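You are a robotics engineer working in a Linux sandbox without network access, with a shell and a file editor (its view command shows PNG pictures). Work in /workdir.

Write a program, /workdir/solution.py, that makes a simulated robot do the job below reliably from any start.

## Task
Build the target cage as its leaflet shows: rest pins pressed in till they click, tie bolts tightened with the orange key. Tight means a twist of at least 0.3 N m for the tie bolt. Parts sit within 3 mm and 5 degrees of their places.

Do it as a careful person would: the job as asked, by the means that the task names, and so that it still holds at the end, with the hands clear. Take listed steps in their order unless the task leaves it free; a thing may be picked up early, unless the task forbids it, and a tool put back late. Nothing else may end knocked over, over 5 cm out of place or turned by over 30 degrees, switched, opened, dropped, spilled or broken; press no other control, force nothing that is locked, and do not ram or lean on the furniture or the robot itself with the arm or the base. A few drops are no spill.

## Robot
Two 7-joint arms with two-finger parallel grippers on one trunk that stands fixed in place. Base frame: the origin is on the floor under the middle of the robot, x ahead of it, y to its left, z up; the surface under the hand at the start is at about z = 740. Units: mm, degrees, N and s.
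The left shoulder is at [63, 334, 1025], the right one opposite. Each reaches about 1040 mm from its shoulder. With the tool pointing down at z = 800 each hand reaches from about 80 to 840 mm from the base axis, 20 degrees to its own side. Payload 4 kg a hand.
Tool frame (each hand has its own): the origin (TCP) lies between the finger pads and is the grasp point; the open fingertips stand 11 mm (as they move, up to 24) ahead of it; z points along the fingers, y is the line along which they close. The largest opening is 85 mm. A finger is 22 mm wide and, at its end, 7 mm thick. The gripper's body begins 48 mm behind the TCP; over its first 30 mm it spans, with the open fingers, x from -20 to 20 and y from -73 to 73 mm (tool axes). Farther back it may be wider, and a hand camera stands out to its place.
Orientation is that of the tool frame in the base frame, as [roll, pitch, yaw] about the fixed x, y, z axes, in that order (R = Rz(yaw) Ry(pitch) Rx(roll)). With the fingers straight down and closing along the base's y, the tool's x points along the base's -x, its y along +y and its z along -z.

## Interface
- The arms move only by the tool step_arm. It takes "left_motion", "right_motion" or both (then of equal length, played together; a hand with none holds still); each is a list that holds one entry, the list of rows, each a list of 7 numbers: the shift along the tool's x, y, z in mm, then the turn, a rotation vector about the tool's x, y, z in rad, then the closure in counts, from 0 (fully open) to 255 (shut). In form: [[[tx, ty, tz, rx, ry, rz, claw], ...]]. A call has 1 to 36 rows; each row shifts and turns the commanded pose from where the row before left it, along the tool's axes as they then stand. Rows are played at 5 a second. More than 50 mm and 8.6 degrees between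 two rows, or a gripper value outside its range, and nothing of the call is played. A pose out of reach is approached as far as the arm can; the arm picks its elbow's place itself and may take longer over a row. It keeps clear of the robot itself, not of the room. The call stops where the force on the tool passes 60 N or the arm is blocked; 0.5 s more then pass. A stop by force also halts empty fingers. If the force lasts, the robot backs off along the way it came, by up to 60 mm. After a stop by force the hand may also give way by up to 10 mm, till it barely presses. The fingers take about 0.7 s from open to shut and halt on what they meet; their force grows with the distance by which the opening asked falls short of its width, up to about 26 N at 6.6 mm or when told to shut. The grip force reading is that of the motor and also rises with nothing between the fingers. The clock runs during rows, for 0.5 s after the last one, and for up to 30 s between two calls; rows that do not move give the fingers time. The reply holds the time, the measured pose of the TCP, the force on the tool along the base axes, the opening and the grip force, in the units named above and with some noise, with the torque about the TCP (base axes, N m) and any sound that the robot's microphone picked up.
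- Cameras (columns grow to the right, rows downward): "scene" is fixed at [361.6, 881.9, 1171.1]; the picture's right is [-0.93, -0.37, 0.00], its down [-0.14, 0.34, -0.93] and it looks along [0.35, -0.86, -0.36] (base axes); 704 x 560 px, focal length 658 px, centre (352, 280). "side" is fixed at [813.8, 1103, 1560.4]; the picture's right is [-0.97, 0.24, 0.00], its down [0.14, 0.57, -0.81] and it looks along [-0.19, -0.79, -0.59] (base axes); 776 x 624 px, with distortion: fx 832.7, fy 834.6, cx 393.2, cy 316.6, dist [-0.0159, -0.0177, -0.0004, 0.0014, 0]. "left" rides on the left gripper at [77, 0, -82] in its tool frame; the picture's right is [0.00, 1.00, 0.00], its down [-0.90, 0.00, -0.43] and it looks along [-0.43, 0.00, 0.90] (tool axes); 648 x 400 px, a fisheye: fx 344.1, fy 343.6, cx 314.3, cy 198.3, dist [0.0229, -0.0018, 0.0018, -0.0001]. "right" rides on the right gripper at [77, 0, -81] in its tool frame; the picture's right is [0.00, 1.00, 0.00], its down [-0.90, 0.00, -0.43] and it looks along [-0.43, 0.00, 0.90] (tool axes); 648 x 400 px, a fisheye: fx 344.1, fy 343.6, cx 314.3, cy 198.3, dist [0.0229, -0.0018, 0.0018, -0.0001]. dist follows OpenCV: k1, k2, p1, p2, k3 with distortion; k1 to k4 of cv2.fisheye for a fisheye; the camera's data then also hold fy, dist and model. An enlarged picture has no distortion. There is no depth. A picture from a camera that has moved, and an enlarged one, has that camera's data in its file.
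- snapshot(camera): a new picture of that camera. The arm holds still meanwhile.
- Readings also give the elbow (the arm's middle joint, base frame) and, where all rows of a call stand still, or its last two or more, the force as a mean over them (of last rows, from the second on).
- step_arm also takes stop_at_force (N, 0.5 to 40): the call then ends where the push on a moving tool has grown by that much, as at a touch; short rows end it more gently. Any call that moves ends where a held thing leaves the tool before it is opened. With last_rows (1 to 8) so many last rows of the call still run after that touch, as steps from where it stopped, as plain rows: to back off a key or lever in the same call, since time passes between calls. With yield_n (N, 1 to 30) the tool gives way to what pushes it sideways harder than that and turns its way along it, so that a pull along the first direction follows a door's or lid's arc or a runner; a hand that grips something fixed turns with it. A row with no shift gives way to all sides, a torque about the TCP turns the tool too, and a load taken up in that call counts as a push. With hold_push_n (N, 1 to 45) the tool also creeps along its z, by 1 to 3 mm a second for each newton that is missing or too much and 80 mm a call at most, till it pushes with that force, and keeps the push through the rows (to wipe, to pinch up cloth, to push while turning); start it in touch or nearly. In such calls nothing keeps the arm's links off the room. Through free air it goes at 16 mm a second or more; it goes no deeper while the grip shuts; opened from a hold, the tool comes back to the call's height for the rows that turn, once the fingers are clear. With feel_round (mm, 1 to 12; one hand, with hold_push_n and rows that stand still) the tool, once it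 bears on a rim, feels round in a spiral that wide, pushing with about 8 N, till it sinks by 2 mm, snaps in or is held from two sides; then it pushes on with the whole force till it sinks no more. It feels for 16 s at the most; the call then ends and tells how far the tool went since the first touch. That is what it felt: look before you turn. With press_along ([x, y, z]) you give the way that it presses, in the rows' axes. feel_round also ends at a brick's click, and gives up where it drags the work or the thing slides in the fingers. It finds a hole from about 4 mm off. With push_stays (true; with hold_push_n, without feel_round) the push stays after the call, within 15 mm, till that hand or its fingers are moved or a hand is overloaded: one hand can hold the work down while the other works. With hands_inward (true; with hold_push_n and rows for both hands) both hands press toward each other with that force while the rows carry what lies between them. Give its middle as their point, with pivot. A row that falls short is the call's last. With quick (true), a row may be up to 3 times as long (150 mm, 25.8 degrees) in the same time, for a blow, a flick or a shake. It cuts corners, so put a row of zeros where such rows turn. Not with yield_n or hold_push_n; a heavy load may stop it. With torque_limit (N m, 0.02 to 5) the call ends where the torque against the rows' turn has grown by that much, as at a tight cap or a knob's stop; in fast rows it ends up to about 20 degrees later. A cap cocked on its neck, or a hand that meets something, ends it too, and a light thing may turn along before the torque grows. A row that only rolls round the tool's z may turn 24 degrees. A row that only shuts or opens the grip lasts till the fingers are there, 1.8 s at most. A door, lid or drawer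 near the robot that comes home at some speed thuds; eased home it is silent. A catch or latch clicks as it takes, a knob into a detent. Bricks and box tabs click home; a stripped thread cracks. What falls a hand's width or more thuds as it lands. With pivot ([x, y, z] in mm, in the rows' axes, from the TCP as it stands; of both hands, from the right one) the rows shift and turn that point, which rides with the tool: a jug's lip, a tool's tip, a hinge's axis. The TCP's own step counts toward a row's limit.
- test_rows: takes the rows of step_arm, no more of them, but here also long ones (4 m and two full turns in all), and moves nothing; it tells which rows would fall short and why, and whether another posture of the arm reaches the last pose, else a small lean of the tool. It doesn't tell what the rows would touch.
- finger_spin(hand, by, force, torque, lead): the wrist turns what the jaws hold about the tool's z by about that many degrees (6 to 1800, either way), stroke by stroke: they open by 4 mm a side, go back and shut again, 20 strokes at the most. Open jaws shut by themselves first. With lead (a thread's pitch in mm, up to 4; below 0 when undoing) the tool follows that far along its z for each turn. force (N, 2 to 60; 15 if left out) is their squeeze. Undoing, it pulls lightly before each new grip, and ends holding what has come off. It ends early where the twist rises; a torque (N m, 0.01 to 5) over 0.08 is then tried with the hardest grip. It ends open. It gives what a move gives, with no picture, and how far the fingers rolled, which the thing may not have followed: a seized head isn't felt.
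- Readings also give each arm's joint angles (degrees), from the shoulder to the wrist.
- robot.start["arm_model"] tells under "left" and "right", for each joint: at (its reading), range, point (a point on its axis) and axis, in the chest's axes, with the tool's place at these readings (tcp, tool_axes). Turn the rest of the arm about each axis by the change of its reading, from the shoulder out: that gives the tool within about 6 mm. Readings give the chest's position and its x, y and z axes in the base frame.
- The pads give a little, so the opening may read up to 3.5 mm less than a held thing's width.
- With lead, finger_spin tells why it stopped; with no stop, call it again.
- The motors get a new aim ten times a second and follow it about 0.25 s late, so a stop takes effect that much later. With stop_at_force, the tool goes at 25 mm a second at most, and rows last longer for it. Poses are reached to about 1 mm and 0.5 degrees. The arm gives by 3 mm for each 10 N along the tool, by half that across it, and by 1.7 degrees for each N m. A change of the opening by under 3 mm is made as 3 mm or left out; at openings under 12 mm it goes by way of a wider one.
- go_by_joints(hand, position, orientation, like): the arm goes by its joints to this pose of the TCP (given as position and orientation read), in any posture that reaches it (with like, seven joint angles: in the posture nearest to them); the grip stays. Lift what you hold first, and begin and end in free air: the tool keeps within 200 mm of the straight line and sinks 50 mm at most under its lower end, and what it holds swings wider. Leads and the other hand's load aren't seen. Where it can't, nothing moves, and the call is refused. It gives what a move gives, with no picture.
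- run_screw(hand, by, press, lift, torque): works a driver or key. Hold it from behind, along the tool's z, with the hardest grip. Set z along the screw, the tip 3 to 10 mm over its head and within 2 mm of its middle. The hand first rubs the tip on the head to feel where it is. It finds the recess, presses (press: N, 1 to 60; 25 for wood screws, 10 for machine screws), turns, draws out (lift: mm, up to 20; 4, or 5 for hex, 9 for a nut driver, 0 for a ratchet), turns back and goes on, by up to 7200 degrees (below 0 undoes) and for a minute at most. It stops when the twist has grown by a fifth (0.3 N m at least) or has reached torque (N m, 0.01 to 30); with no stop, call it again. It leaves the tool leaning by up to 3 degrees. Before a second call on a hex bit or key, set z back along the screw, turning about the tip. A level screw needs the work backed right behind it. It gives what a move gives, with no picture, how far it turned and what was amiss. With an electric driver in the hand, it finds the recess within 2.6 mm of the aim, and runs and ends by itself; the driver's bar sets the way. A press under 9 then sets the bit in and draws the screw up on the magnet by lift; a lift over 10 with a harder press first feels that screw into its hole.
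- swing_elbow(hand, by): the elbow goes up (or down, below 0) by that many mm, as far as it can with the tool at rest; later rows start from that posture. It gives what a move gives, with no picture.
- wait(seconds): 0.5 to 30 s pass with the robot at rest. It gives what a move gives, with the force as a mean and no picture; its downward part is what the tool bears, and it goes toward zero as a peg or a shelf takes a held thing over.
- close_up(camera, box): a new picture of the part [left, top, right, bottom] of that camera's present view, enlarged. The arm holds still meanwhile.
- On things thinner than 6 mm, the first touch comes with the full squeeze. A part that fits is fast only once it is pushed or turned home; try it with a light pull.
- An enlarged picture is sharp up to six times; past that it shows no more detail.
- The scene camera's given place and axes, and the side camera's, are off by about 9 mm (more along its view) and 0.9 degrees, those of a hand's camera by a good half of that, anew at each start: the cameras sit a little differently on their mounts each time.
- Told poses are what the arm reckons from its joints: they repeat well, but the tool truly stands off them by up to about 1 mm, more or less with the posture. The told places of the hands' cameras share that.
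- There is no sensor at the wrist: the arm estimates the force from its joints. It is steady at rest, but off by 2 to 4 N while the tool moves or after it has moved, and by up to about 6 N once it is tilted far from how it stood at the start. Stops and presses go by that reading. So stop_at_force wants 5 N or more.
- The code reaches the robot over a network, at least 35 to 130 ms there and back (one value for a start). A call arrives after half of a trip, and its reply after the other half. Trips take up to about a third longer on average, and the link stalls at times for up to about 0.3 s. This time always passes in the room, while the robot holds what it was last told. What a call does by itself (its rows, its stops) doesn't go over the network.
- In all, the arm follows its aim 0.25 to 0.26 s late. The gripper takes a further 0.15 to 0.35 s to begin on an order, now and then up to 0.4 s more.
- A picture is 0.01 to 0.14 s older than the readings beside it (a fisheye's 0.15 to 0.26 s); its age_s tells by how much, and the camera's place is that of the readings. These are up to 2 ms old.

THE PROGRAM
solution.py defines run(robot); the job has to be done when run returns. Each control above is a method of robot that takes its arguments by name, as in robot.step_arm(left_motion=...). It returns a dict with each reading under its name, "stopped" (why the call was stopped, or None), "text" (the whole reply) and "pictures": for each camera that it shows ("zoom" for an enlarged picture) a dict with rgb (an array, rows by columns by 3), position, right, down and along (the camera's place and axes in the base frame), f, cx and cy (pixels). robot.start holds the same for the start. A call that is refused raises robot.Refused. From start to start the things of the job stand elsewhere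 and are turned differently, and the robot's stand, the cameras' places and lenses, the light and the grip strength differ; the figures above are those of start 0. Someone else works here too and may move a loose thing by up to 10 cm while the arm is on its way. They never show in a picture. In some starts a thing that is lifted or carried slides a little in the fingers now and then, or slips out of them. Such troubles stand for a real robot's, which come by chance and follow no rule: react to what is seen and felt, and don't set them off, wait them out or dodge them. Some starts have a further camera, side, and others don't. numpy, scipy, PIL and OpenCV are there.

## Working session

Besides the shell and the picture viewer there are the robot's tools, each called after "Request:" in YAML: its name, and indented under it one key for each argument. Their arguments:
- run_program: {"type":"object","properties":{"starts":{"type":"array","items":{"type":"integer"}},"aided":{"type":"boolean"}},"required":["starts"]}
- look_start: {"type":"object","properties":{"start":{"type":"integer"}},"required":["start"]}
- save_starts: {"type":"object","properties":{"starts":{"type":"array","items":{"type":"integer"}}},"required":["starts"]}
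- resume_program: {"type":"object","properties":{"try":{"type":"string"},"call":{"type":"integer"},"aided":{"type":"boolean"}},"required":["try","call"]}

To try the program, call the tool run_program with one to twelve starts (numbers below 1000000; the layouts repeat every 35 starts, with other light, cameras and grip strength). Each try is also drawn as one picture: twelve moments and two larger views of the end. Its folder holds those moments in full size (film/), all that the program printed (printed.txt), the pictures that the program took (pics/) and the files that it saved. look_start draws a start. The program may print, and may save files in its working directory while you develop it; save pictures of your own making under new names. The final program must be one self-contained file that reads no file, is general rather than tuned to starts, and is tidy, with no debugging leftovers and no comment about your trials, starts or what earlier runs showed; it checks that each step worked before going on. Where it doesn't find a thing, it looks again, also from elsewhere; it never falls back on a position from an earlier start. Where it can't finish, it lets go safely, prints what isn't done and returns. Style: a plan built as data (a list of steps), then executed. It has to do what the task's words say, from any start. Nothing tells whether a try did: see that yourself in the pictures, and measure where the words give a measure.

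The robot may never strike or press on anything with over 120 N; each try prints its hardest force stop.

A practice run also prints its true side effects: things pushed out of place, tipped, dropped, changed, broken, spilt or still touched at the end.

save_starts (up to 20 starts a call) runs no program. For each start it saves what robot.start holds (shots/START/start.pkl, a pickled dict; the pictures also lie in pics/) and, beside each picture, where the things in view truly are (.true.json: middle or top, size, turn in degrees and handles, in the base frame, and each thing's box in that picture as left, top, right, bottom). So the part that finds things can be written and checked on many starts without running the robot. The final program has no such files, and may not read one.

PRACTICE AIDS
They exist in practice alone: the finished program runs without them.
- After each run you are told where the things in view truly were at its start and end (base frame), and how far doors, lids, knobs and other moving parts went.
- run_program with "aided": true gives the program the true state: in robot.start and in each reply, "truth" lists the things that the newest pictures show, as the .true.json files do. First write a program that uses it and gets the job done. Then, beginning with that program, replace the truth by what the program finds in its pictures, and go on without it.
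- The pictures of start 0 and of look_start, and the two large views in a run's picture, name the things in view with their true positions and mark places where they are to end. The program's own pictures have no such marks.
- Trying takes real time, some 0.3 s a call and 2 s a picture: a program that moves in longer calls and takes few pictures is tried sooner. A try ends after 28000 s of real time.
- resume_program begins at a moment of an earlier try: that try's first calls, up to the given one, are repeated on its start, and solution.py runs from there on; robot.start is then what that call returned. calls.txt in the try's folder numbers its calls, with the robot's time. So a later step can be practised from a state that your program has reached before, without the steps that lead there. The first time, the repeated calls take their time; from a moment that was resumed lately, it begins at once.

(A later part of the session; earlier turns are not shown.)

```bash
cd /workdir; ls; wc -l src/*; ls dev | head -80; ls runs 2>/dev/null | tail -5
```

```text
dev
pics
runs
shots
solution.py
src
start0
v
   123 src/a_geometry.py
   234 src/b_shapes.py
   334 src/c_vision.py
   193 src/d_arms.py
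   243 src/e_bench.py
    80 src/f_routes.py
   211 src/g_search.py
   173 src/h_moves.py
   217 src/i_looking.py
   289 src/j_handling.py
   138 src/k_building.py
   201 src/l_tightening.py
    50 src/m_plan.py
     2 src/z_debug.py
  2488 total
C7.pkl
b.sh
ba0.py
base_old.py
e1.py
e10.py
e2.py
e3.py
e4.py
e5.py
e6.py
e7.py
e8.py
e9.py
ed.py
grip.py
hook.py
lay.py
lg.sh
lib0.py
lib1.py
meas.py
meas2.py
meas3.py
meas4.py
meas5.py
meas6.py
mk.sh
mock.py
mock0.py
mont.py
p.py
pm.py
rep.py
scr.sh
src_old
t1.py
t10.py
t11.py
t12.py
t13.py
t14.py
t15.py
t16.py
t17.py
t18.py
t19.py
t2.py
t20.py
t21.py
t22.py
t23.py
t24.py
t25.py
t26.py
t27.py
t28.py
t29.py
t3.py
t30.py
t31.py
t32.py
t33.py
t34.py
t35.py
t36.py
t37.py
t38.py
t4.py
t40.py
t41.py
t5.py
t6.py
t7.py
t8.py
t9.py
tools.py
023_start52
023_start59
023_start63
023_start68
023_start69
```

```bash
cd /workdir; cat src/a_geometry.py src/b_shapes.py src/d_arms.py
```

```text
"""Builds the target cage: rest pins, two storeys of posts and bars, tie bolts.

All lengths are mm and all angles degrees, unless a name says otherwise. Poses are 4 x 4 matrices in the base frame.
"""
import contextlib
import functools
import heapq
import itertools
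from dataclasses import dataclass, field

import cv2
import numpy as np
from scipy.optimize import linear_sum_assignment
from scipy.spatial import ConvexHull
from scipy.spatial.transform import Rotation

UP = np.array([0.0, 0.0, 1.0])


class Trouble(Exception):
    """A step did not work out."""


# ---------------------------------------------------------------- geometry

def unit(v):
    v = np.asarray(v, float)
    return v / np.maximum(np.linalg.norm(v, axis=-1, keepdims=True), 1e-12)


def wrap(angle, period=360.0):
    return (angle + period / 2) % period - period / 2


def azimuth(v):
    v = np.asarray(v)
    return np.degrees(np.arctan2(v[..., 1], v[..., 0]))


def level(angle):
    """The level unit vector with this azimuth."""
    a = np.radians(angle)
    return np.stack([np.cos(a), np.sin(a), np.zeros_like(a)], -1)


def pose(position=(0, 0, 0), axes=None):
    T = np.eye(4)
    T[:3, 3] = position
    if axes is not None:
        T[:3, :3] = axes
    return T


def turn(axis, angle):
    return pose(axes=Rotation.from_euler(axis, angle, degrees=True).as_matrix())


def upright(position, yaw=0.0):
    return pose(position) @ turn("z", yaw)


def inverse(T):
    return pose(-T[:3, :3].T @ T[:3, 3], T[:3, :3].T)


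def carry(T, points):
    return np.asarray(points, float) @ T[:3, :3].T + T[:3, 3]


def shifted(T, by):
    return pose(by) @ T


def raised(T, by):
    return shifted(T, UP * by)


def twisted(T, twist):
    """T shifted by twist[:3] and turned about its own origin by the rotation vector twist[3:] (base axes, rad)."""
    return pose(T[:3, 3] + twist[:3], Rotation.from_rotvec(twist[3:]).as_matrix() @ T[:3, :3])


def twist_between(A, B):
    return np.r_[B[:3, 3] - A[:3, 3], Rotation.from_matrix(B[:3, :3] @ A[:3, :3].T).as_rotvec()]


def distance(A, B):
    return float(np.linalg.norm(A[:3, 3] - B[:3, 3]))


def angle_between(a, b):
    return np.degrees(np.arccos(np.clip(np.sum(unit(a) * unit(b), -1), -1, 1)))


def lean(T):
    return float(angle_between(T[:3, 2], UP))


def off_plumb(T):
    return min(lean(T), 180 - lean(T))


def yaw_of(T):
    return float(azimuth(T[:3, 0]))


def aligned(T, direction):
    """T turned the shortest way about its origin so that its z points along direction."""
    axis = np.cross(T[:3, 2], unit(direction))
    return twisted(T, np.r_[0, 0, 0, unit(axis) * np.radians(angle_between(T[:3, 2], direction))])


def tool_pose(position, heading, tilt=0.0, roll=0.0):
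    """Fingers down with the camera toward heading; tilt leans the wrist away from the camera's side."""
    axes = Rotation.from_euler("ZYX", [heading, -tilt, roll], degrees=True).as_matrix() * [1, -1, -1]
    return pose(position, axes)


def tool_angles(T):
    heading, pitch, roll = Rotation.from_matrix(T[:3, :3] * [1, -1, -1]).as_euler("ZYX", degrees=True)
    return np.array([heading, -pitch, roll])


# ---------------------------------------------------------------- shapes of the things

GREY, WARM = 0, 1
DARK, LIGHT, EITHER = 1, -1, 0


def circle(radius, sides=24):
    return radius * level(np.arange(sides) * 360.0 / sides)[:, :2]


def rectangle(half_x, half_y, corner=0.0):
    if not corner:
        return np.array([(half_x, half_y), (-half_x, half_y), (-half_x, -half_y), (half_x, -half_y)], float)
    centres = rectangle(half_x - corner, half_y - corner)
    return np.vstack([c + corner * level(90.0 * k + np.linspace(0, 90, 4))[:, :2] for k, c in enumerate(centres)])


class Shape:
    """Convex solids (they hide things and stand in the way) and the edges that a picture may show of them.

    An edge has a channel (GREY or WARM) and a tone: whether the thing is DARK or LIGHT in it beside what surrounds it.
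    It is known by points at the given spacing, and the true edge may lie off them by the given play.
    """

    def __init__(self, spacing=1.5, play=0.35):
        self.spacing, self.play, self.solids, self.rings, self.rows = spacing, play, [], [], []

    def edge(self, a, b, face_1, face_2, outward, channel, tone, outline_only, group):
        count = max(1, round(np.linalg.norm(b - a) / self.spacing))
        for s in (np.arange(count) + 0.5) / count:
            self.rows.append(np.r_[a + s * (b - a), unit(b - a), face_1, face_2, outward, channel, tone, outline_only, group])

    def loft(self, sections, tone=None, channel=GREY, rims=(), centre=(0, 0), group=0):
        """A solid through the sections (z, outline); rims lists those whose edge shows even inside the outline."""
        rings = [np.c_[outline + centre, np.full(len(outline), z)] for z, outline in sections]
        self.solids.append(np.unique(np.round(ConvexHull(np.vstack(rings)).equations, 5), axis=0))
        self.rings.append(np.array(rings))
        if tone is None:
            return self
        sides = len(rings[0])
        faces = [np.tile(-UP, (sides, 1))]
        faces += [unit(np.cross(np.roll(a, -1, 0) - a, b - a)) for a, b in zip(rings, rings[1:])]
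        faces += [np.tile(UP, (sides, 1))]
        for i, ring in enumerate(rings):
            for k in range(sides):
                a, b = faces[i][k], faces[i + 1][k]
                self.edge(ring[k], ring[(k + 1) % sides], a, b, unit(a + b), channel, tone, i not in rims, group + 1 + i)
                if i + 1 < len(rings):
                    a, b = faces[i + 1][k - 1], faces[i + 1][k]
                    self.edge(ring[k], rings[i + 1][k], a, b, unit(a + b), channel, tone, True, group)
        return self

    def lathe(self, profile, tone=None, channel=GREY, rims=(), group=0):
        return self.loft([(z, circle(r)) for z, r in profile], tone, channel, rims, group=group)

    def block(self, half_x, half_y, low, high, centre=(0, 0)):
        return self.loft([(low, rectangle(half_x, half_y)), (high, rectangle(half_x, half_y))], centre=centre)

    def mark(self, centre, normal, outline, tone, channel=GREY, group=0):
        """A flat figure on a face: a hole, a dot, a stripe."""
        ring = carry(aligned(pose(centre), normal) if normal[2] > -0.99 else pose(centre) @ turn("x", 180),
                     np.c_[outline, np.zeros(len(outline))])
        for a, b in zip(ring, np.roll(ring, -1, 0)):
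            self.edge(a, b, normal, normal, unit(np.cross(b - a, normal)), channel, tone, False, group)
        return self

    def done(self):
        rows = np.array(self.rows).reshape(-1, 19)
        self.point, self.tangent, self.face_1, self.face_2, self.outward = (rows[:, k:k + 3] for k in range(0, 15, 3))
        self.channel, self.tone, self.outline_only, self.group = rows[:, 15:].T.astype(int)
        self.corners = [rings.reshape(-1, 3) for rings in self.rings]
        self.hull = np.vstack(self.corners)
        self.middles = np.array([corners.mean(0) for corners in self.corners])
        self.radii = np.array([np.linalg.norm(c - middle, axis=1).max() for c, middle in zip(self.corners, self.middles)])
        return self

    def add(self, other, T):
        """Takes in a finished shape at this pose."""
        for planes, rings in zip(other.solids, other.rings):
            self.solids.append(planes @ inverse(T))
            self.rings.append(carry(T, rings))
        vectors = [v @ T[:3, :3].T for v in (other.tangent, other.face_1, other.face_2, other.outward)]
        self.rows.extend(np.column_stack([carry(T, other.point), *vectors, other.channel, other.tone, other.outline_only,
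                                          other.group]))
        return self

    @functools.lru_cache(None)
    def skin(self, spacing):
        """Points all over the solids' surfaces, their corners among them."""
        points = []
        for rings in self.rings:
            rings = np.array([np.broadcast_to(rings[0].mean(0), rings[0].shape), *rings,
                              np.broadcast_to(rings[-1].mean(0), rings[0].shape)])
            for a, b in zip(rings, rings[1:]):
                for ring in np.linspace(a, b, 2 + int(np.linalg.norm(b - a, axis=1).max() / spacing)):
                    for p, q in zip(ring, np.roll(ring, -1, 0)):
                        points.append(np.linspace(p, q, 1 + int(np.linalg.norm(q - p) / spacing), endpoint=False))
        points = np.vstack(points)
        return np.vstack([self.hull, points[np.unique(np.round(points / spacing), axis=0, return_index=True)[1]]])


MARKS = 90
PLATE_THICKNESS, STAND_THICKNESS, RACK_THICKNESS = 14.0, 14.0, 30.0
CORNER_HOLES = [(-80.0, -36.0), (80.0, -36.0), (80.0, 36.0), (-80.0, 36.0)]
PIN_HOLES = [(-34.0, -12.0), (34.0, -12.0), (0.0, 16.0)]
STAND_HOLES = [(x, y) for x in (-87.0, -29.0, 29.0, 87.0) for y in (-29.0, 29.0)]
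RACK_PINS = [(-70.0, -44.0), (-70.0, 0.0), (-70.0, 44.0)]
RACK_BOLTS = [(x, y) for x in (80.0, 140.0) for y in (-32.0, 32.0)]
RACK_DEPTH = 26.0
POST_BODY, SPIGOT, BAR_HEIGHT = 45.0, 7.0, 16.0
PIN_BODY, PIN_STEM = 33.0, 10.0
BOLT_HEAD, BOLT_WASHER, BOLT_LENGTH = 8.0, 9.8, 141.0
KEY_LENGTH = 85.5
DOT = 3.15
DRAWING = pose((0, 0, 2)) @ turn("x", 60) @ pose((101, 50.3, 0))
DRAWN_PINS = carry(DRAWING, [(0.62 * x, 0.62 * y, 0) for x, y in PIN_HOLES])


def plate_shape():
    """Origin in the middle of the top face, as with the stand."""
    shape = Shape().loft([(-PLATE_THICKNESS, rectangle(100, 55, 8)), (0, rectangle(100, 55, 8))])
    for hole in CORNER_HOLES:
        shape.mark((*hole, 0), UP, circle(7.5, 32), DARK, group=MARKS)
    for hole in PIN_HOLES:
        shape.mark((*hole, 0), UP, circle(4.42), DARK, group=MARKS)
    return shape.mark((0, -49, 0.1), UP, rectangle(50, 2.95), LIGHT, WARM).done()


def stand_shape():
    shape = Shape(3.0).loft([(-STAND_THICKNESS, rectangle(111, 52, 6)), (0, rectangle(111, 52, 6))])
    for hole in STAND_HOLES:
        shape.mark((*hole, 0), UP, circle(8.0), DARK, group=MARKS)
    return shape.done()


def rack_shape():
    """Origin on the top face, at the key's hole."""
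    outline = rectangle(125, 60, 6) + (35, 0)
    shape = Shape(4.0).loft([(-RACK_THICKNESS, outline), (0, outline)], EITHER, rims=(1,))
    for hole, radius in [((0, 0), 4.1), *((h, 4.9) for h in RACK_PINS), *((h, 4.75) for h in RACK_BOLTS)]:
        shape.mark((*hole, 0), UP, circle(radius, 16), DARK, group=MARKS)
    return shape.done()


def tray_shape():
    """Origin on the table under the middle; known by the edges of its rim."""
    half_x, half_y, height = 141, 121, 30
    shape = Shape(4.0, 1.0).loft([(0, rectangle(half_x, half_y, 12)), (height, rectangle(half_x, half_y, 12))], DARK)
    shape.solids, shape.rings = [], []
    for side in (1, -1):
        shape.block(half_x, 2, 0, height, (0, side * (half_y - 2))).block(2, half_y, 0, height, (side * (half_x - 2), 0))
    return shape.block(half_x, half_y, 0, 2).done()


def leaflet_shape():
    """Origin on the table under the middle of the lower edge, y toward the back; known by its view from above."""
    shape = Shape(3.0).loft([(0, rectangle(212, 80) + (0, 79.5)), (266, rectangle(212, 4) + (0, 157))])
    shape.mark(DRAWING[:3, 3], DRAWING[:3, 2], rectangle(62, 34, 5), DARK)
    shape.mark(DRAWING[:3, 3], DRAWING[:3, 2], rectangle(42, 15), LIGHT)
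    for dot in DRAWN_PINS:
        shape.mark(dot, DRAWING[:3, 2], circle(4.7), LIGHT, WARM, MARKS)
    return shape.done()


def post_shape():
    """Origin in the middle, z along the post, x through a corner of the hexagon."""
    shoulder, end = POST_BODY / 2, POST_BODY / 2 + SPIGOT
    shape = Shape().loft([(0.4 - shoulder, circle(12.69, 6)), (shoulder - 0.4, circle(12.69, 6))], DARK)
    shape.lathe([(shoulder - 0.4, 6.95), (end - 1.2, 6.95), (end, 5.75)], EITHER, rims=(1,), group=10)
    shape.lathe([(-end, 5.75), (1.2 - end, 6.95), (0.4 - shoulder, 6.95)], EITHER, rims=(1,), group=20)
    for k in range(6):
        normal = level(30.0 + 60 * k)
        shape.mark(normal * 11.2 - UP * 10 * (-1) ** k, normal, circle(DOT, 16), LIGHT, group=MARKS)
    for side in (1, -1):
        shape.mark(UP * side * (end - 1.0), UP * side, circle(4.3), DARK, group=MARKS + 1)
    return shape.done()


def bar_shape(half_span, dots):
    """Origin in the middle, x along the bar, z along its holes."""
    outline, half = rectangle(half_span + 13, 12, 3), BAR_HEIGHT / 2
    shape = Shape(2.0).loft([(-half, outline), (half, outline)], DARK)
    for x in dots:
        for normal, depth in ((UP, half + 0.3), (level(90.0), 12.2), (level(-90.0), 12.2)):
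            shape.mark((x, 0, 0) + normal * depth, normal, circle(DOT, 16), LIGHT, group=MARKS)
    for x, side in itertools.product((-half_span, half_span), (1, -1)):
        shape.mark((x, 0, side * half), UP * side, circle(7.75), EITHER, group=30)
    return shape.done()


def pin_shape():
    """Origin on top of the red cap."""
    shape = Shape(1.0, 0.6).lathe([(-PIN_BODY, 6.9), (-11, 6.9)], EITHER)
    shape.lathe([(-11, 7.25), (-3.5, 7.25), (-1, 6.0), (0, 3.5)], LIGHT, WARM, rims=(0,), group=MARKS)
    return shape.lathe([(-PIN_BODY - PIN_STEM, 3.0), (1 - PIN_BODY - PIN_STEM, 4.0), (-PIN_BODY, 4.0)], EITHER, group=10).done()


def bolt_shape():
    """Origin on top of the head."""
    shape = Shape().lathe([(-BOLT_LENGTH, 3.2), (0.8 - BOLT_LENGTH, 3.85), (-BOLT_WASHER, 3.85)], DARK)
    shape.lathe([(-BOLT_WASHER, 10.45), (-BOLT_HEAD, 10.45)], DARK, group=MARKS)
    shape.lathe([(-BOLT_HEAD, 6.5), (-0.5, 6.5), (0, 6.0)], EITHER, group=20)
    return shape.mark((0, 0, 0), UP, circle(3.65), DARK, group=30).done()


def key_shape():
    """Origin in the middle of the handle, x along it."""
    wide, narrow = rectangle(29.8, 7.85, 5), rectangle(27.05, 5.1, 2.3)
    shape = Shape().loft([(-10.5, narrow), (-7.2, wide), (7.2, wide), (10.5, narrow)], LIGHT, WARM, group=MARKS)
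    return shape.lathe([(-KEY_LENGTH, 3.25), (-10.5, 3.25)], EITHER).done()


def finger_tip(opening):
    """How far the fingertips stand ahead of the TCP."""
    return np.sqrt(57.15 ** 2 - (opening / 2 - 4.7) ** 2) - 32.7


@functools.lru_cache(None)
def hand_shape(opening, closed=None):
    """The hand up to the wrist, in the tool frame; with closed, all that the fingers sweep between the two openings."""
    inner = opening if closed is None else closed
    y, shut, tip, back = opening / 2, inner / 2, finger_tip(inner), finger_tip(opening)
    shape = Shape()
    for side in (1, -1):
        def strip(half_x, low, high):
            return rectangle(half_x, (high - low) / 2) + (0, side * (high + low) / 2)
        shape.loft([(back - 38, strip(11, shut, y + 7)), (tip, strip(11, shut, y + 7))])
        shape.loft([(back - 38, strip(9, y + 7, y + 14)), (tip - 5, strip(9, y + 7, y + 14))])
        shape.loft([(-66, strip(20, 8, 64 + y / 4)), (back - 43, strip(15, shut - 1, y + 32)),
                    (back - 35, strip(14, shut, y + 14))])
    shape.loft([(-108, rectangle(36, 62)), (-70, rectangle(21, 66 + y / 5)), (-48, rectangle(20, 20))])
    shape.loft([(-330, circle(47, 12)), (-105, circle(45, 12))])
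    shape.block(24, 24, -120, -78, (79, 0)).block(13, 22, -140, -92, (-51, 0)).block(26, 47, -185, -138, (66, 0))
    return shape.done()

# ---------------------------------------------------------------- arms

UPPER_ARM, FOREARM, HAND_LENGTH = 420.8, 314.4, 309.5
WIDE_OPEN, SHUT = 85, 0
TOUCH, PUSH_LIMIT = 7.0, 30.0       # N


def between(start, goal, step=45.0, swing=8.0, start_heading=None, goal_heading=None):
    """Evenly spaced tool poses that lead from start to goal."""
    a, b = tool_angles(start), tool_angles(goal)
    a[0] = a[0] if start_heading is None else start_heading
    b[0] = a[0] + wrap(b[0] - a[0]) if goal_heading is None else goal_heading
    count = max(1, int(np.ceil(max(distance(start, goal) / step, np.linalg.norm(b - a) / swing))))
    return [tool_pose(start[:3, 3] + s * (goal[:3, 3] - start[:3, 3]), *(a + s * (b - a)))
            for s in np.arange(1, count + 1) / count]


class Arm:
    """One arm with its gripper and camera. It keeps track of the commanded pose, from which the rows count."""

    def __init__(self, robot, name):
        self.robot, self.name, self.reading = robot, name, robot.start
        self.side = 1 if name == "left" else -1
        chest = pose(robot.start["chest position"], np.array(robot.start["chest axes"]).T)
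        self.shoulder = carry(chest, (63, 334 * self.side, 0))
        self.rest = tool_pose(carry(chest, (423, 636 * self.side, 55)), 40 * self.side)
        self.offset = np.zeros(3)
        self.aim, self.doubt, self.asked_opening = self.tool, 0.3, WIDE_OPEN
        self.fisheye = View(robot.start["pictures"][name])
        self.mount = inverse(self.tool) @ self.fisheye.pose     # the camera's pose in the tool frame
        self.mounting = spread(6, 6, 0.7, 0.7)                  # how well that is known
        self.heard = ""
        self.load, self.held = None, None       # the thing in the hand, and its pose in the tool frame

    @property
    def tool(self):
        axes = Rotation.from_euler("xyz", self.reading[self.name + "_orientation"], degrees=True).as_matrix()
        return pose(self.reading[self.name + "_position"] + self.offset, axes)

    @property
    def opening(self):
        return self.reading[self.name + "_grip_width"]

    @property
    def force(self):
        return np.array(self.reading.get(self.name + "_mean force", self.reading[self.name + "_force"]))

    @property
    def twist(self):
        """The torque on the tool about the plumb line, in N m."""
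        return self.reading[self.name + "_torque"][2]

    @property
    def is_resting(self):
        return distance(self.aim, self.rest) < 5

    @property
    def is_wound(self):
        """Whether the upper arm or the forearm is rolled far out of its easy posture."""
        joints = self.reading[self.name + "_joint angles"]
        return abs(joints[2]) > 45 or abs(joints[4]) > 75

    def holds(self):
        return self.load is not None and self.asked_opening == SHUT and self.opening > 3

    def heading(self, T, present=False):
        """The heading of T, counted so that a turn between two of them stays within the wrist's range."""
        middle = azimuth(T[:3, 3] - self.shoulder) - present * self.side * self.reading[self.name + "_joint angles"][6]
        return middle + wrap(tool_angles(T)[0] - middle)

    def strain(self, tools):
        """For each tool pose, 0 where the arm is at ease, more near its limits, infinite beyond them."""
        x, z = tools[..., :3, 0], tools[..., :3, 2]
        wrist = tools[..., :3, 3] - HAND_LENGTH * z
        reach, out = np.linalg.norm(wrist - self.shoulder, axis=-1), unit(wrist - self.shoulder)
        left = unit(np.cross(UP, out))
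        drop = np.arccos(np.clip((FOREARM ** 2 + reach ** 2 - UPPER_ARM ** 2) / (2 * FOREARM * reach), -1, 1))[..., None]
        forearm = out * np.cos(drop) - np.cross(out, left) * np.sin(drop)
        top, bend = np.cross(forearm, left), angle_between(forearm, z)
        x = x - (forearm + z) * (np.sum(x * forearm, -1) / np.maximum(1 + np.sum(forearm * z, -1), 0.01))[..., None]
        twist = np.degrees(np.arctan2(np.sum(x * left, -1), np.sum(x * top, -1)))
        swivel = wrap(np.degrees(np.arctan2(np.sum(z * left, -1), -np.sum(z * top, -1))), 180) * np.minimum(bend / 30, 1)
        used = np.stack([(reach - 600) / 118, (400 - reach) / 110, (bend - 80) / 33, (np.abs(twist) - 50) / 100,
                         (np.abs(twist + swivel) - 80) / 82, (300 - np.linalg.norm(wrist[..., :2], axis=-1)) / 80])
        return np.where(used.max(0) > 1, np.inf, np.sum(np.maximum(used, 0) ** 3, 0))

    def rows(self, start, poses):
        claw = 255.0 if self.asked_opening == SHUT else max(0.0, (WIDE_OPEN - self.asked_opening) / 0.334)
        steps = [inverse(a) @ b for a, b in zip([start, *poses], poses)]
        return [[*step[:3, 3], *Rotation.from_matrix(step[:3, :3]).as_rotvec(), claw] for step in steps]

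    def can_follow(self, poses):
        keep = np.unique(np.linspace(0, len(poses) - 1, 36).round().astype(int))
        try:
            reply = self.robot.test_rows(**{self.name + "_motion": [self.rows(self.aim, [poses[k] for k in keep])]})
        except self.robot.Refused:
            return False
        return "every row is in reach" in reply["text"]

    def take_reading(self, reply, doubt):
        """After a call that leaves the commanded pose near the measured one."""
        self.reading = reply
        self.aim, self.doubt = self.tool, doubt
        return reply

    def shift_frame(self, by):
        self.offset, self.aim = self.offset + by, shifted(self.aim, by)

    def play(self, poses, opening=None, **options):
        """Moves through the poses; True if nothing stopped it."""
        self.asked_opening = self.asked_opening if opening is None else opening
        for k in range(0, len(poses), 36):
            start, part = self.aim, poses[k:k + 36]
            self.reading = self.robot.step_arm(**{self.name + "_motion": [self.rows(start, part)]}, **options)
            stop = self.reading["stopped"]
            self.heard += str(self.reading.get("heard") or "")
            if stop and "on the row's line" in stop and "stop_at_force" in options:
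                self.aim = min((twisted(a, s * twist_between(a, b)) for a, b in zip([start, *part], part) for s in
                                np.linspace(0, 1, 31)), key=lambda T: distance(T, self.tool))
                self.doubt += 0.1
            elif stop:
                self.take_reading(self.reading, 0.3)
            if stop:
                return False
            self.aim = part[-1]
        return True

    def glide(self, poses, opening=None):
        """Moves through free air, stands still and squares the commanded pose with the measured one."""
        if not self.play([*poses, poses[-1], poses[-1]], opening):
            return False
        error = twist_between(self.aim, self.tool)
        if np.linalg.norm(error[:3]) > 2.5 or np.linalg.norm(error[3:]) > 0.02:
            self.take_reading(self.reading, 1.0)
            return False
        gain = self.doubt / (self.doubt + 1)
        self.aim, self.doubt = twisted(self.aim, gain * error), gain
        return True

    def creep(self, goal, force, step=2.0):
        """Straight down or up to the goal, till the tool meets this force; it allows for how the tool stands off its aim."""
        goal = twisted(goal, twist_between(self.tool, self.aim) * (1, 1, 0, 1, 1, 1))
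        top = raised(goal, self.aim[2, 3] - goal[2, 3])
        return self.play([*between(self.aim, top), *between(top, goal, step)], stop_at_force=force)

    def push(self, heights):
        """Aims at one height after the other, till something snaps home, and eases off; it steers against the arm's give."""
        aim, tool = self.aim, self.tool
        for height in heights:
            goal = twisted(self.aim, -1.5 * twist_between(tool, self.tool) * (1, 1, 0, 1, 1, 1))
            goal[2, 3] = min(goal[2, 3], height)
            went_on = self.play(between(self.aim, goal, 2.5), stop_at_force=PUSH_LIMIT)
            if DEBUG: DEBUG("push", self.tool[2, 3] - heights[0] - 2, twist_between(tool, self.tool)[[0, 1, 3, 4]] * (1, 1, 57.3, 57.3), self.force, self.heard)
            if not went_on or "snap" in self.heard or self.force[2] > PUSH_LIMIT:
                break
        self.play(between(self.aim, raised(aim, self.tool[2, 3] - aim[2, 3]), 8))

    def rise(self, by, step=30.0):
        return self.glide(between(self.aim, raised(self.aim, by), step))

    def grip(self, opening):
        self.play([self.aim], opening)
        return self.opening

    def look(self, points=None):
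        """A picture as the hand stands: enlarged to the points, if there are any and they fit into one."""
        box = None
        if points is not None:
            self.fisheye.pose = self.tool @ self.mount
            pixels = np.clip(self.fisheye.project(points), 0, self.fisheye.size)
            half = max(np.ptp(pixels, axis=0).max() / 2 + 10, 70)
            if half < 270:
                halves = np.minimum(half, self.fisheye.size / 2)
                middle = np.clip((pixels.min(0) + pixels.max(0)) / 2, halves, self.fisheye.size - halves)
                box = [int(k) for k in (*(middle - halves), *(middle + halves))]
        if box is None:
            picture = self.robot.snapshot(camera=self.name)["pictures"][self.name]
        else:
            picture = self.robot.close_up(camera=self.name, box=box)["pictures"]["zoom"]
        return View(picture, self.tool @ self.mount, [(hand_shape(round(self.opening)), self.tool)])

    def swing_to(self, goal):
        """By the joints, into the easy posture: the elbow up and in line with the hand. False if it finds no way."""
        orientation = Rotation.from_matrix(goal[:3, :3]).as_euler("xyz", degrees=True)
        outward = float(azimuth(goal[:3, 3] - self.shoulder))
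        easy = [-self.side * outward, 22, 0, 83, 0, 85, -self.side * wrap(tool_angles(goal)[0] - outward)]
        try:
            self.take_reading(self.robot.go_by_joints(hand=self.name, position=list(goal[:3, 3] - self.offset),
                                                      orientation=list(orientation), like=easy), 1.0)
        except self.robot.Refused:
            return False
        return distance(self.tool, goal) < 5
```

```bash
cd /workdir; cat src/e_bench.py src/f_routes.py
```

```text
# ---------------------------------------------------------------- kinds of things

@dataclass(eq=False)
class Grip:
    """Where the pads go, the line along which they close, and the width there; in the thing's frame."""
    point: tuple
    across: np.ndarray
    width: float
    cost: float = 0.0
    leans: tuple = (0, 90)      # how far from plumb the thing's z may be
    headroom: float = None      # how far under the point the fingers may go, if the thing itself sets the limit


@dataclass(eq=False)
class Kind:
    name: str
    shape: Shape
    signs: list = ()            # (channel, shape): what stands out in a picture
    count: int = 1
    attitudes: list = (np.eye(4),)      # how it usually rests
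    odd_attitudes: list = ()    # how it may come to rest after a fall
    doubles: list = (np.eye(4),)        # poses in its own frame that have the same signs
    likenesses: list = (np.eye(4),)     # poses in its own frame that leave it as it is
    grips: list = ()
    holes: list = ()            # (kind, pose) of what it can hold

    @property
    def is_round(self):
        return len(self.likenesses) > 12

    def resting(self, attitude, z):
        """The pose with this attitude in which it bears on height z, its signs over the origin."""
        middle = carry(attitude, np.vstack([sign.hull for _, sign in self.signs])).mean(0)
        return shifted(attitude, (-middle[0], -middle[1], z - carry(attitude, self.shape.hull)[:, 2].min()))


def discs(centres, radius):
    shape = Shape()
    for centre in centres:
        shape.loft([(centre[2] - 1.5, circle(radius, 12)), (centre[2] + 1.5, circle(radius, 12))], centre=centre[:2])
    return shape.done()


def hole_signs(holes, radius):
    return [(GREY, discs([(x, y, 0) for x, y in holes], radius))]


def turns(axis, angles, about=(0, 0, 0)):
    return [pose(about) @ turn(axis, angle) @ inverse(pose(about)) for angle in angles]


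def round_grips(z, width, **more):
    return [Grip((0, 0, z), level(angle), width, **more) for angle in np.arange(0.0, 180, 15)]


def bar_kind(name, half_span, dots, offsets):
    shape = bar_shape(half_span, dots)
    return Kind(name, shape, [(GREY, shape)], 2,
                odd_attitudes=[*turns("x", [90]), *turns("y", (10, 25, 45, 65, 90))], doubles=turns("x", (0, 90, 180, 270)),
                likenesses=[spin @ flip for spin in turns("z", (0, 180)) for flip in turns("x", (0, 180))],
                grips=[Grip((x, 0, 0), across, width, abs(x) / 40) for x in offsets
                       for across, width in ((level(90.0), 24.0), (UP, BAR_HEIGHT))])


def post_kind():
    shape = post_shape()
    sides = [Grip((0, 0, z), level(angle), width, cost + 0.3 * (z == 0), leans) for z in (10, 0, -10)
             for first, width, cost, leans in ((30, 22.0, 0.0, (0, 90)), (0, 25.0, 0.0, (45, 90)), (0, 25.0, 1.0, (0, 45)))
             for angle in (first, first + 60.0, first + 120.0)]
    return Kind("post", shape, [(GREY, shape)], 8, turns("x", (0, 90, 66)), turns("x", (78, 50, 25)), turns("z", (0, 30, 60, 90)),
                [spin @ flip for spin in turns("z", (0, 120, 240)) for flip in turns("x", (0, 180))],
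                sides + [Grip((0, 0, 0), UP, POST_BODY + 2 * SPIGOT, 1.0, (80, 90))])


def pin_kind():
    cap = Shape().lathe([(-11, 7.25), (0, 7.25)]).done()
    return Kind("rest pin", pin_shape(), [(WARM, cap)], 3, turns("y", [90]), turns("y", (60, 120, 0)),
                turns("x", range(0, 360, 30), (0, 0, -5.5)), turns("z", range(0, 360, 15)), round_grips(-10, 14.5))


def bolt_kind():
    shape = bolt_shape()
    return Kind("tie bolt", shape, [(GREY, shape)], 4, turns("y", [90]), turns("y", (80, 70, 55, 40, 20)),
                turns("x", (0, 180), (0, 0, -BOLT_LENGTH / 2)), turns("z", range(0, 360, 15)),
                round_grips(-2, 13.0, leans=(0, 15), headroom=5.3) + round_grips(-35, 7.7, cost=1.0, leans=(8, 90)))


def key_kind():
    handle = Shape().block(29, 7.8, -10, 10).done()
    return Kind("key", key_shape(), [(WARM, handle)], 1, turns("x", [90]), [*turns("x", (60, 120)), *turns("y", (45, 90))],
                turns("x", range(0, 360, 30)), turns("z", (0, 180)),
                [Grip((0, 0, -8), level(90.0), 15.7, leans=(0, 20)), Grip((0, 0, 0), level(0.0), 59.6, 1.0, (20, 90))])


def leaflet_kind():
    drawing = Shape().add(Shape().block(62, 34, -8, 8).done(), DRAWING).done()
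    return Kind("leaflet", leaflet_shape(), [(WARM, discs(DRAWN_PINS, 5.0)), (GREY, drawing)])


POST, PIN, BOLT, KEY, LEAFLET = post_kind(), pin_kind(), bolt_kind(), key_kind(), leaflet_kind()
LONG_BAR = bar_kind("long bar", 80, (-48, -16, 16, 48), (0, -20, 20, -40, 40))
SHORT_BAR = bar_kind("short bar", 36, (-16, 16), (0, -15, 15, -30, 30))

STOREY = POST_BODY + BAR_HEIGHT
BOLT_TRAVEL = 3.7
PIN_SEATS = [pose((*hole, PIN_BODY)) for hole in PIN_HOLES]
LOWER_POST_SEATS, UPPER_POST_SEATS = ([pose((*hole, z + POST_BODY / 2)) for hole in CORNER_HOLES] for z in (0, STOREY))
LONG_BAR_SEATS = [pose((0, y, STOREY - BAR_HEIGHT / 2)) for y in (-36, 36)]
SHORT_BAR_SEATS = [upright((x, 0, 2 * STOREY - BAR_HEIGHT / 2), 90) for x in (-80, 80)]
BOLT_SEATS = [pose((*hole, 2 * STOREY + BOLT_WASHER + BOLT_TRAVEL)) for hole in CORNER_HOLES]
CAGE = [(PIN, PIN_SEATS), (POST, LOWER_POST_SEATS), (LONG_BAR, LONG_BAR_SEATS), (POST, UPPER_POST_SEATS),
        (SHORT_BAR, SHORT_BAR_SEATS), (BOLT, BOLT_SEATS)]

PLATE = Kind("plate", plate_shape(), hole_signs(CORNER_HOLES, 7.5) + hole_signs(PIN_HOLES, 4.5) +
             [(WARM, Shape().block(50, 3, -1.5, 1.5, (0, -49)).done())],
             holes=[(kind, seat) for kind, seats in CAGE for seat in seats])
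STAND = Kind("post stand", stand_shape(), hole_signs(STAND_HOLES, 8.0),
             holes=[(POST, pose((*hole, POST_BODY / 2))) for hole in STAND_HOLES])
RACK = Kind("rack", rack_shape(), hole_signs([(0, 0), *RACK_PINS, *RACK_BOLTS], 4.5),
            holes=[(KEY, upright((0, 0, KEY_LENGTH - RACK_DEPTH), 90)), *((PIN, pose((*h, PIN_BODY))) for h in RACK_PINS),
                   *((BOLT, pose((*h, BOLT_LENGTH - RACK_DEPTH))) for h in RACK_BOLTS)])
TRAY = Kind("tray", tray_shape())
TRAY_BESIDE_STAND = pose((-45, 229, -STAND_THICKNESS))
PARTS = (KEY, PIN, BOLT, LONG_BAR, SHORT_BAR, POST)
UNSEEN = Kind("room for what is not yet seen", Shape().block(500, 700, 0, 165).block(250, 700, 0, 300, (370, 0)).done())


# ---------------------------------------------------------------- what is known of the bench

@dataclass(eq=False)
class Thing:
    """Its pose counts from the thing that it sits in, if there is one."""
    kind: Kind
    local: np.ndarray
    holder: "Thing" = None
    seated: bool = False        # seen from close by to be home in the cage
    tight: bool = False
    stops: int = 0              # how often it was laid down on its way to the cage

    @property
    def pose(self):
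        return self.local if self.holder is None else self.holder.pose @ self.local

    @pose.setter
    def pose(self, T):
        self.local = T if self.holder is None else inverse(self.holder.pose) @ T

    @property
    def body(self):
        return self.kind.shape, self.pose


class Relief:
    """The height of the bench at each spot, with the things on it widened by each of three margins."""
    CELL, LOW, SIZE, MARGINS = 1.5, np.array([-150.0, -1050.0]), (900, 1400), (2.0, 5.0, 12.0)

    def __init__(self, table, things):
        self.tops = np.full((len(self.MARGINS), *self.SIZE), table, np.float32)
        for thing in things:
            (row, column), patch = self.patch(thing.kind.shape, thing.pose.round(3).tobytes())
            window = self.tops[:, row:row + patch.shape[1], column:column + patch.shape[2]]
            np.maximum(window, patch[:, :window.shape[1], :window.shape[2]], out=window)

    @classmethod
    def cells(cls, points):
        return np.clip((points[..., :2] - cls.LOW) / cls.CELL + 0.5, 0, np.array(cls.SIZE) - 1).astype(int)

    @classmethod
    @functools.lru_cache(200)
    def patch(cls, shape, pose_bytes):
        T = np.frombuffer(pose_bytes).reshape(4, 4)
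        hull = carry(T, shape.hull)
        low, high = cls.cells(hull.min(0) - 15), cls.cells(hull.max(0) + 15) + 1
        spots = cls.LOW + cls.CELL * np.moveaxis(np.mgrid[low[0]:high[0], low[1]:high[1]], 0, -1)
        top = np.zeros(high - low, np.float32)
        for planes in shape.solids:
            planes = planes @ inverse(T)
            rise = np.where(np.abs(planes[:, 2]) < 1e-6, 1e-6, planes[:, 2])
            heights = -(spots @ planes[:, :2].T + planes[:, 3]) / rise
            roof, floor = heights[..., rise > 0].min(-1), heights[..., rise < 0].max(-1)
            top = np.maximum(top, np.where(roof > floor, roof, 0).astype(np.float32))
        sizes = [2 * round(margin / cls.CELL) + 1 for margin in cls.MARGINS]
        return low, np.array([cv2.dilate(top, cv2.getStructuringElement(cv2.MORPH_ELLIPSE, (k, k))) for k in sizes])

    def height(self, points, grade):
        cells = self.cells(np.asarray(points))
        return self.tops[grade, cells[..., 0], cells[..., 1]]

    def gap(self, points, grade):
        """How far the points could sink."""
        return np.min(points[..., 2] - self.height(points, grade), -1)

    def room(self, points):
        """How many of the margins the points keep."""
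        return sum(self.gap(points, grade) > 0.8 for grade in range(len(self.MARGINS)))


TABLE_GUESS = 740.0


class Bench:
    def __init__(self, things=(), table=TABLE_GUESS):
        self.things, self.table = list(things), table
        self.ground = []        # outlines that are known to lie on the table

    def all(self, kind):
        return [thing for thing in self.things if thing.kind is kind]

    def the(self, kind):
        return next(iter(self.all(kind)), None)

    def parts(self):
        return [thing for thing in self.things if thing.kind.grips]

    def loose(self):
        return [thing for thing in self.parts() if thing.holder is not self.the(PLATE)]

    def cage(self):
        return [thing for thing in self.parts() if thing.holder is self.the(PLATE)]

    def contents(self, holder, without=()):
        return [(thing.kind, thing.local) for thing in self.things if thing.holder is holder and thing not in without]

    def occupant(self, holder, local):
        return next((thing for thing in self.things if thing.holder is holder and distance(thing.local, local) < 6), None)

    def missing(self, kind):
        return kind.count - len(self.all(kind))

    def family(self, holder):
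        return [thing for thing in self.things if holder is not None and holder in (thing, thing.holder)]

    def add(self, kind, local, holder=None):
        self.things.append(Thing(kind, local, holder))
        return self.things[-1]

    def relief(self, without=(), more=()):
        return Relief(self.table, [thing for thing in self.things if thing not in without] + list(more))

    def screens(self, without=()):
        return [thing.body for thing in self.things if thing not in without]

# ---------------------------------------------------------------- ways through the air

HEADROOM = 18.0


def hand_points(opening, closed=None):
    return hand_shape(round(opening), closed and round(closed)).skin(7.0)


def place_points(tools, points):
    tools = np.asarray(tools)
    return points @ np.swapaxes(tools[..., :3, :3], -1, -2) + tools[..., None, :3, 3]


def roof_over(heights):
    """The lowest arch, without dips, that lies over all the heights."""
    steps = np.arange(len(heights))
    corners = [0]
    while corners[-1] < len(heights) - 1:
        k = corners[-1]
        corners.append(k + 1 + int(np.argmax((heights[k + 1:] - heights[k]) / (steps[k + 1:] - k))))
    return np.interp(steps, corners, heights[corners])


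def thinned(poses, step=45.0, swing=8.2):
    """As few of the poses as the length of a row allows; the first one is where the tool stands."""
    kept = [poses[0]]
    for here, following in zip(poses[1:], poses[2:]):
        twist = twist_between(kept[-1], following)
        if np.linalg.norm(twist[:3]) > step or np.degrees(np.linalg.norm(twist[3:])) > swing:
            kept.append(here)
    return kept[1:] + [poses[-1]]


def route(arm, start, goal, relief, points, floor=0.0):
    """(cost, poses): straight up, over everything with no point under floor, and straight down; None if there is none."""
    first, last = arm.heading(start, present=start is arm.aim), arm.heading(goal)
    half_way = tool_pose((start[:3, 3] + goal[:3, 3]) / 2, (first + last) / 2, (tool_angles(start)[1] + tool_angles(goal)[1]) / 2)
    inward = level(azimuth(arm.shoulder - half_way[:3, 3]))
    best = None
    for pull in (0, 70, 150, 250):
        via = shifted(half_way, inward * pull)
        legs = np.array([start, *between(start, via, 11, 2, first, (first + last) / 2),
                         *between(via, goal, 11, 2, (first + last) / 2, last)])
        swept = place_points(legs, points)
        lifted = floor - swept[..., 2].min(-1)
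        for grade, extra in ((2, 0.0), (1, 1.5), (0, 5.0)):
            arch = legs.copy()
            arch[:, 2, 3] = roof_over(legs[:, 2, 3] + np.maximum(np.maximum(HEADROOM - relief.gap(swept, grade), lifted), 0))
            arch = [T for a, b in zip(arch, arch[1:]) for T in between(a, b, 22, 4)]
            top = raised(start, max(0.0, arch[0][2, 3] - start[2, 3]))
            up, down = between(start, top, 40), between(arch[-1], goal, 40)
            length = sum(distance(a, b) for a, b in zip([start, *up, *arch, *down], [*up, *arch, *down]))
            strains = arm.strain(np.array([start, *arch, *down]))
            cost = length / 300 + extra + strains[min(np.isfinite(strains).argmax() + 1, len(arch)):].max()
            if np.isfinite(cost) and (best is None or cost < best[0]):
                pause = [top] * (distance(start, top) > 5), [arch[-1]] * 2 * (distance(arch[-1], goal) > 5)
                best = cost, (up + pause[0]) * bool(pause[0]) + thinned([top, *arch]) + pause[1] + down
        if best and best[0] < distance(start, goal) / 300 + 2:
            break
    return best


def vantages(arm, point, turns, tilts, span, relief, screens=()):
    """Tool poses, best first, from which the hand's camera sees the point from about span away."""
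    outward, options, costs = azimuth(point - arm.shoulder), [], []
    for (i, by), (j, tilt), side, up, far in itertools.product(enumerate(turns), enumerate(tilts), (0, -15, 15, -30, 30),
                                                               (8, -4, 20), (1.0, 1.2, 1.45)):
        axes = tool_pose((0, 0, 0), outward + by, tilt)
        camera = axes @ arm.mount
        sight = camera[:3, :3] @ unit([np.tan(np.radians(side)), -np.tan(np.radians(up)), 1])
        options.append(shifted(axes, point - span * far * sight - camera[:3, 3]))
        costs.append(0.15 * (i + j) + (side / 35) ** 2 + ((up - 8) / 25) ** 2 + 2 * (far - 1))
    costs = costs + arm.strain(np.array(options))
    for k in np.argsort(costs)[:np.isfinite(costs).sum()]:
        eye = (options[k] @ arm.mount)[:3, 3]
        if relief.gap(carry(options[k], hand_points(arm.asked_opening)), 2) > HEADROOM and \
                not any(hidden(shape, T, eye, point[None], 3.0)[0] for shape, T in screens):
            yield options[k]
```

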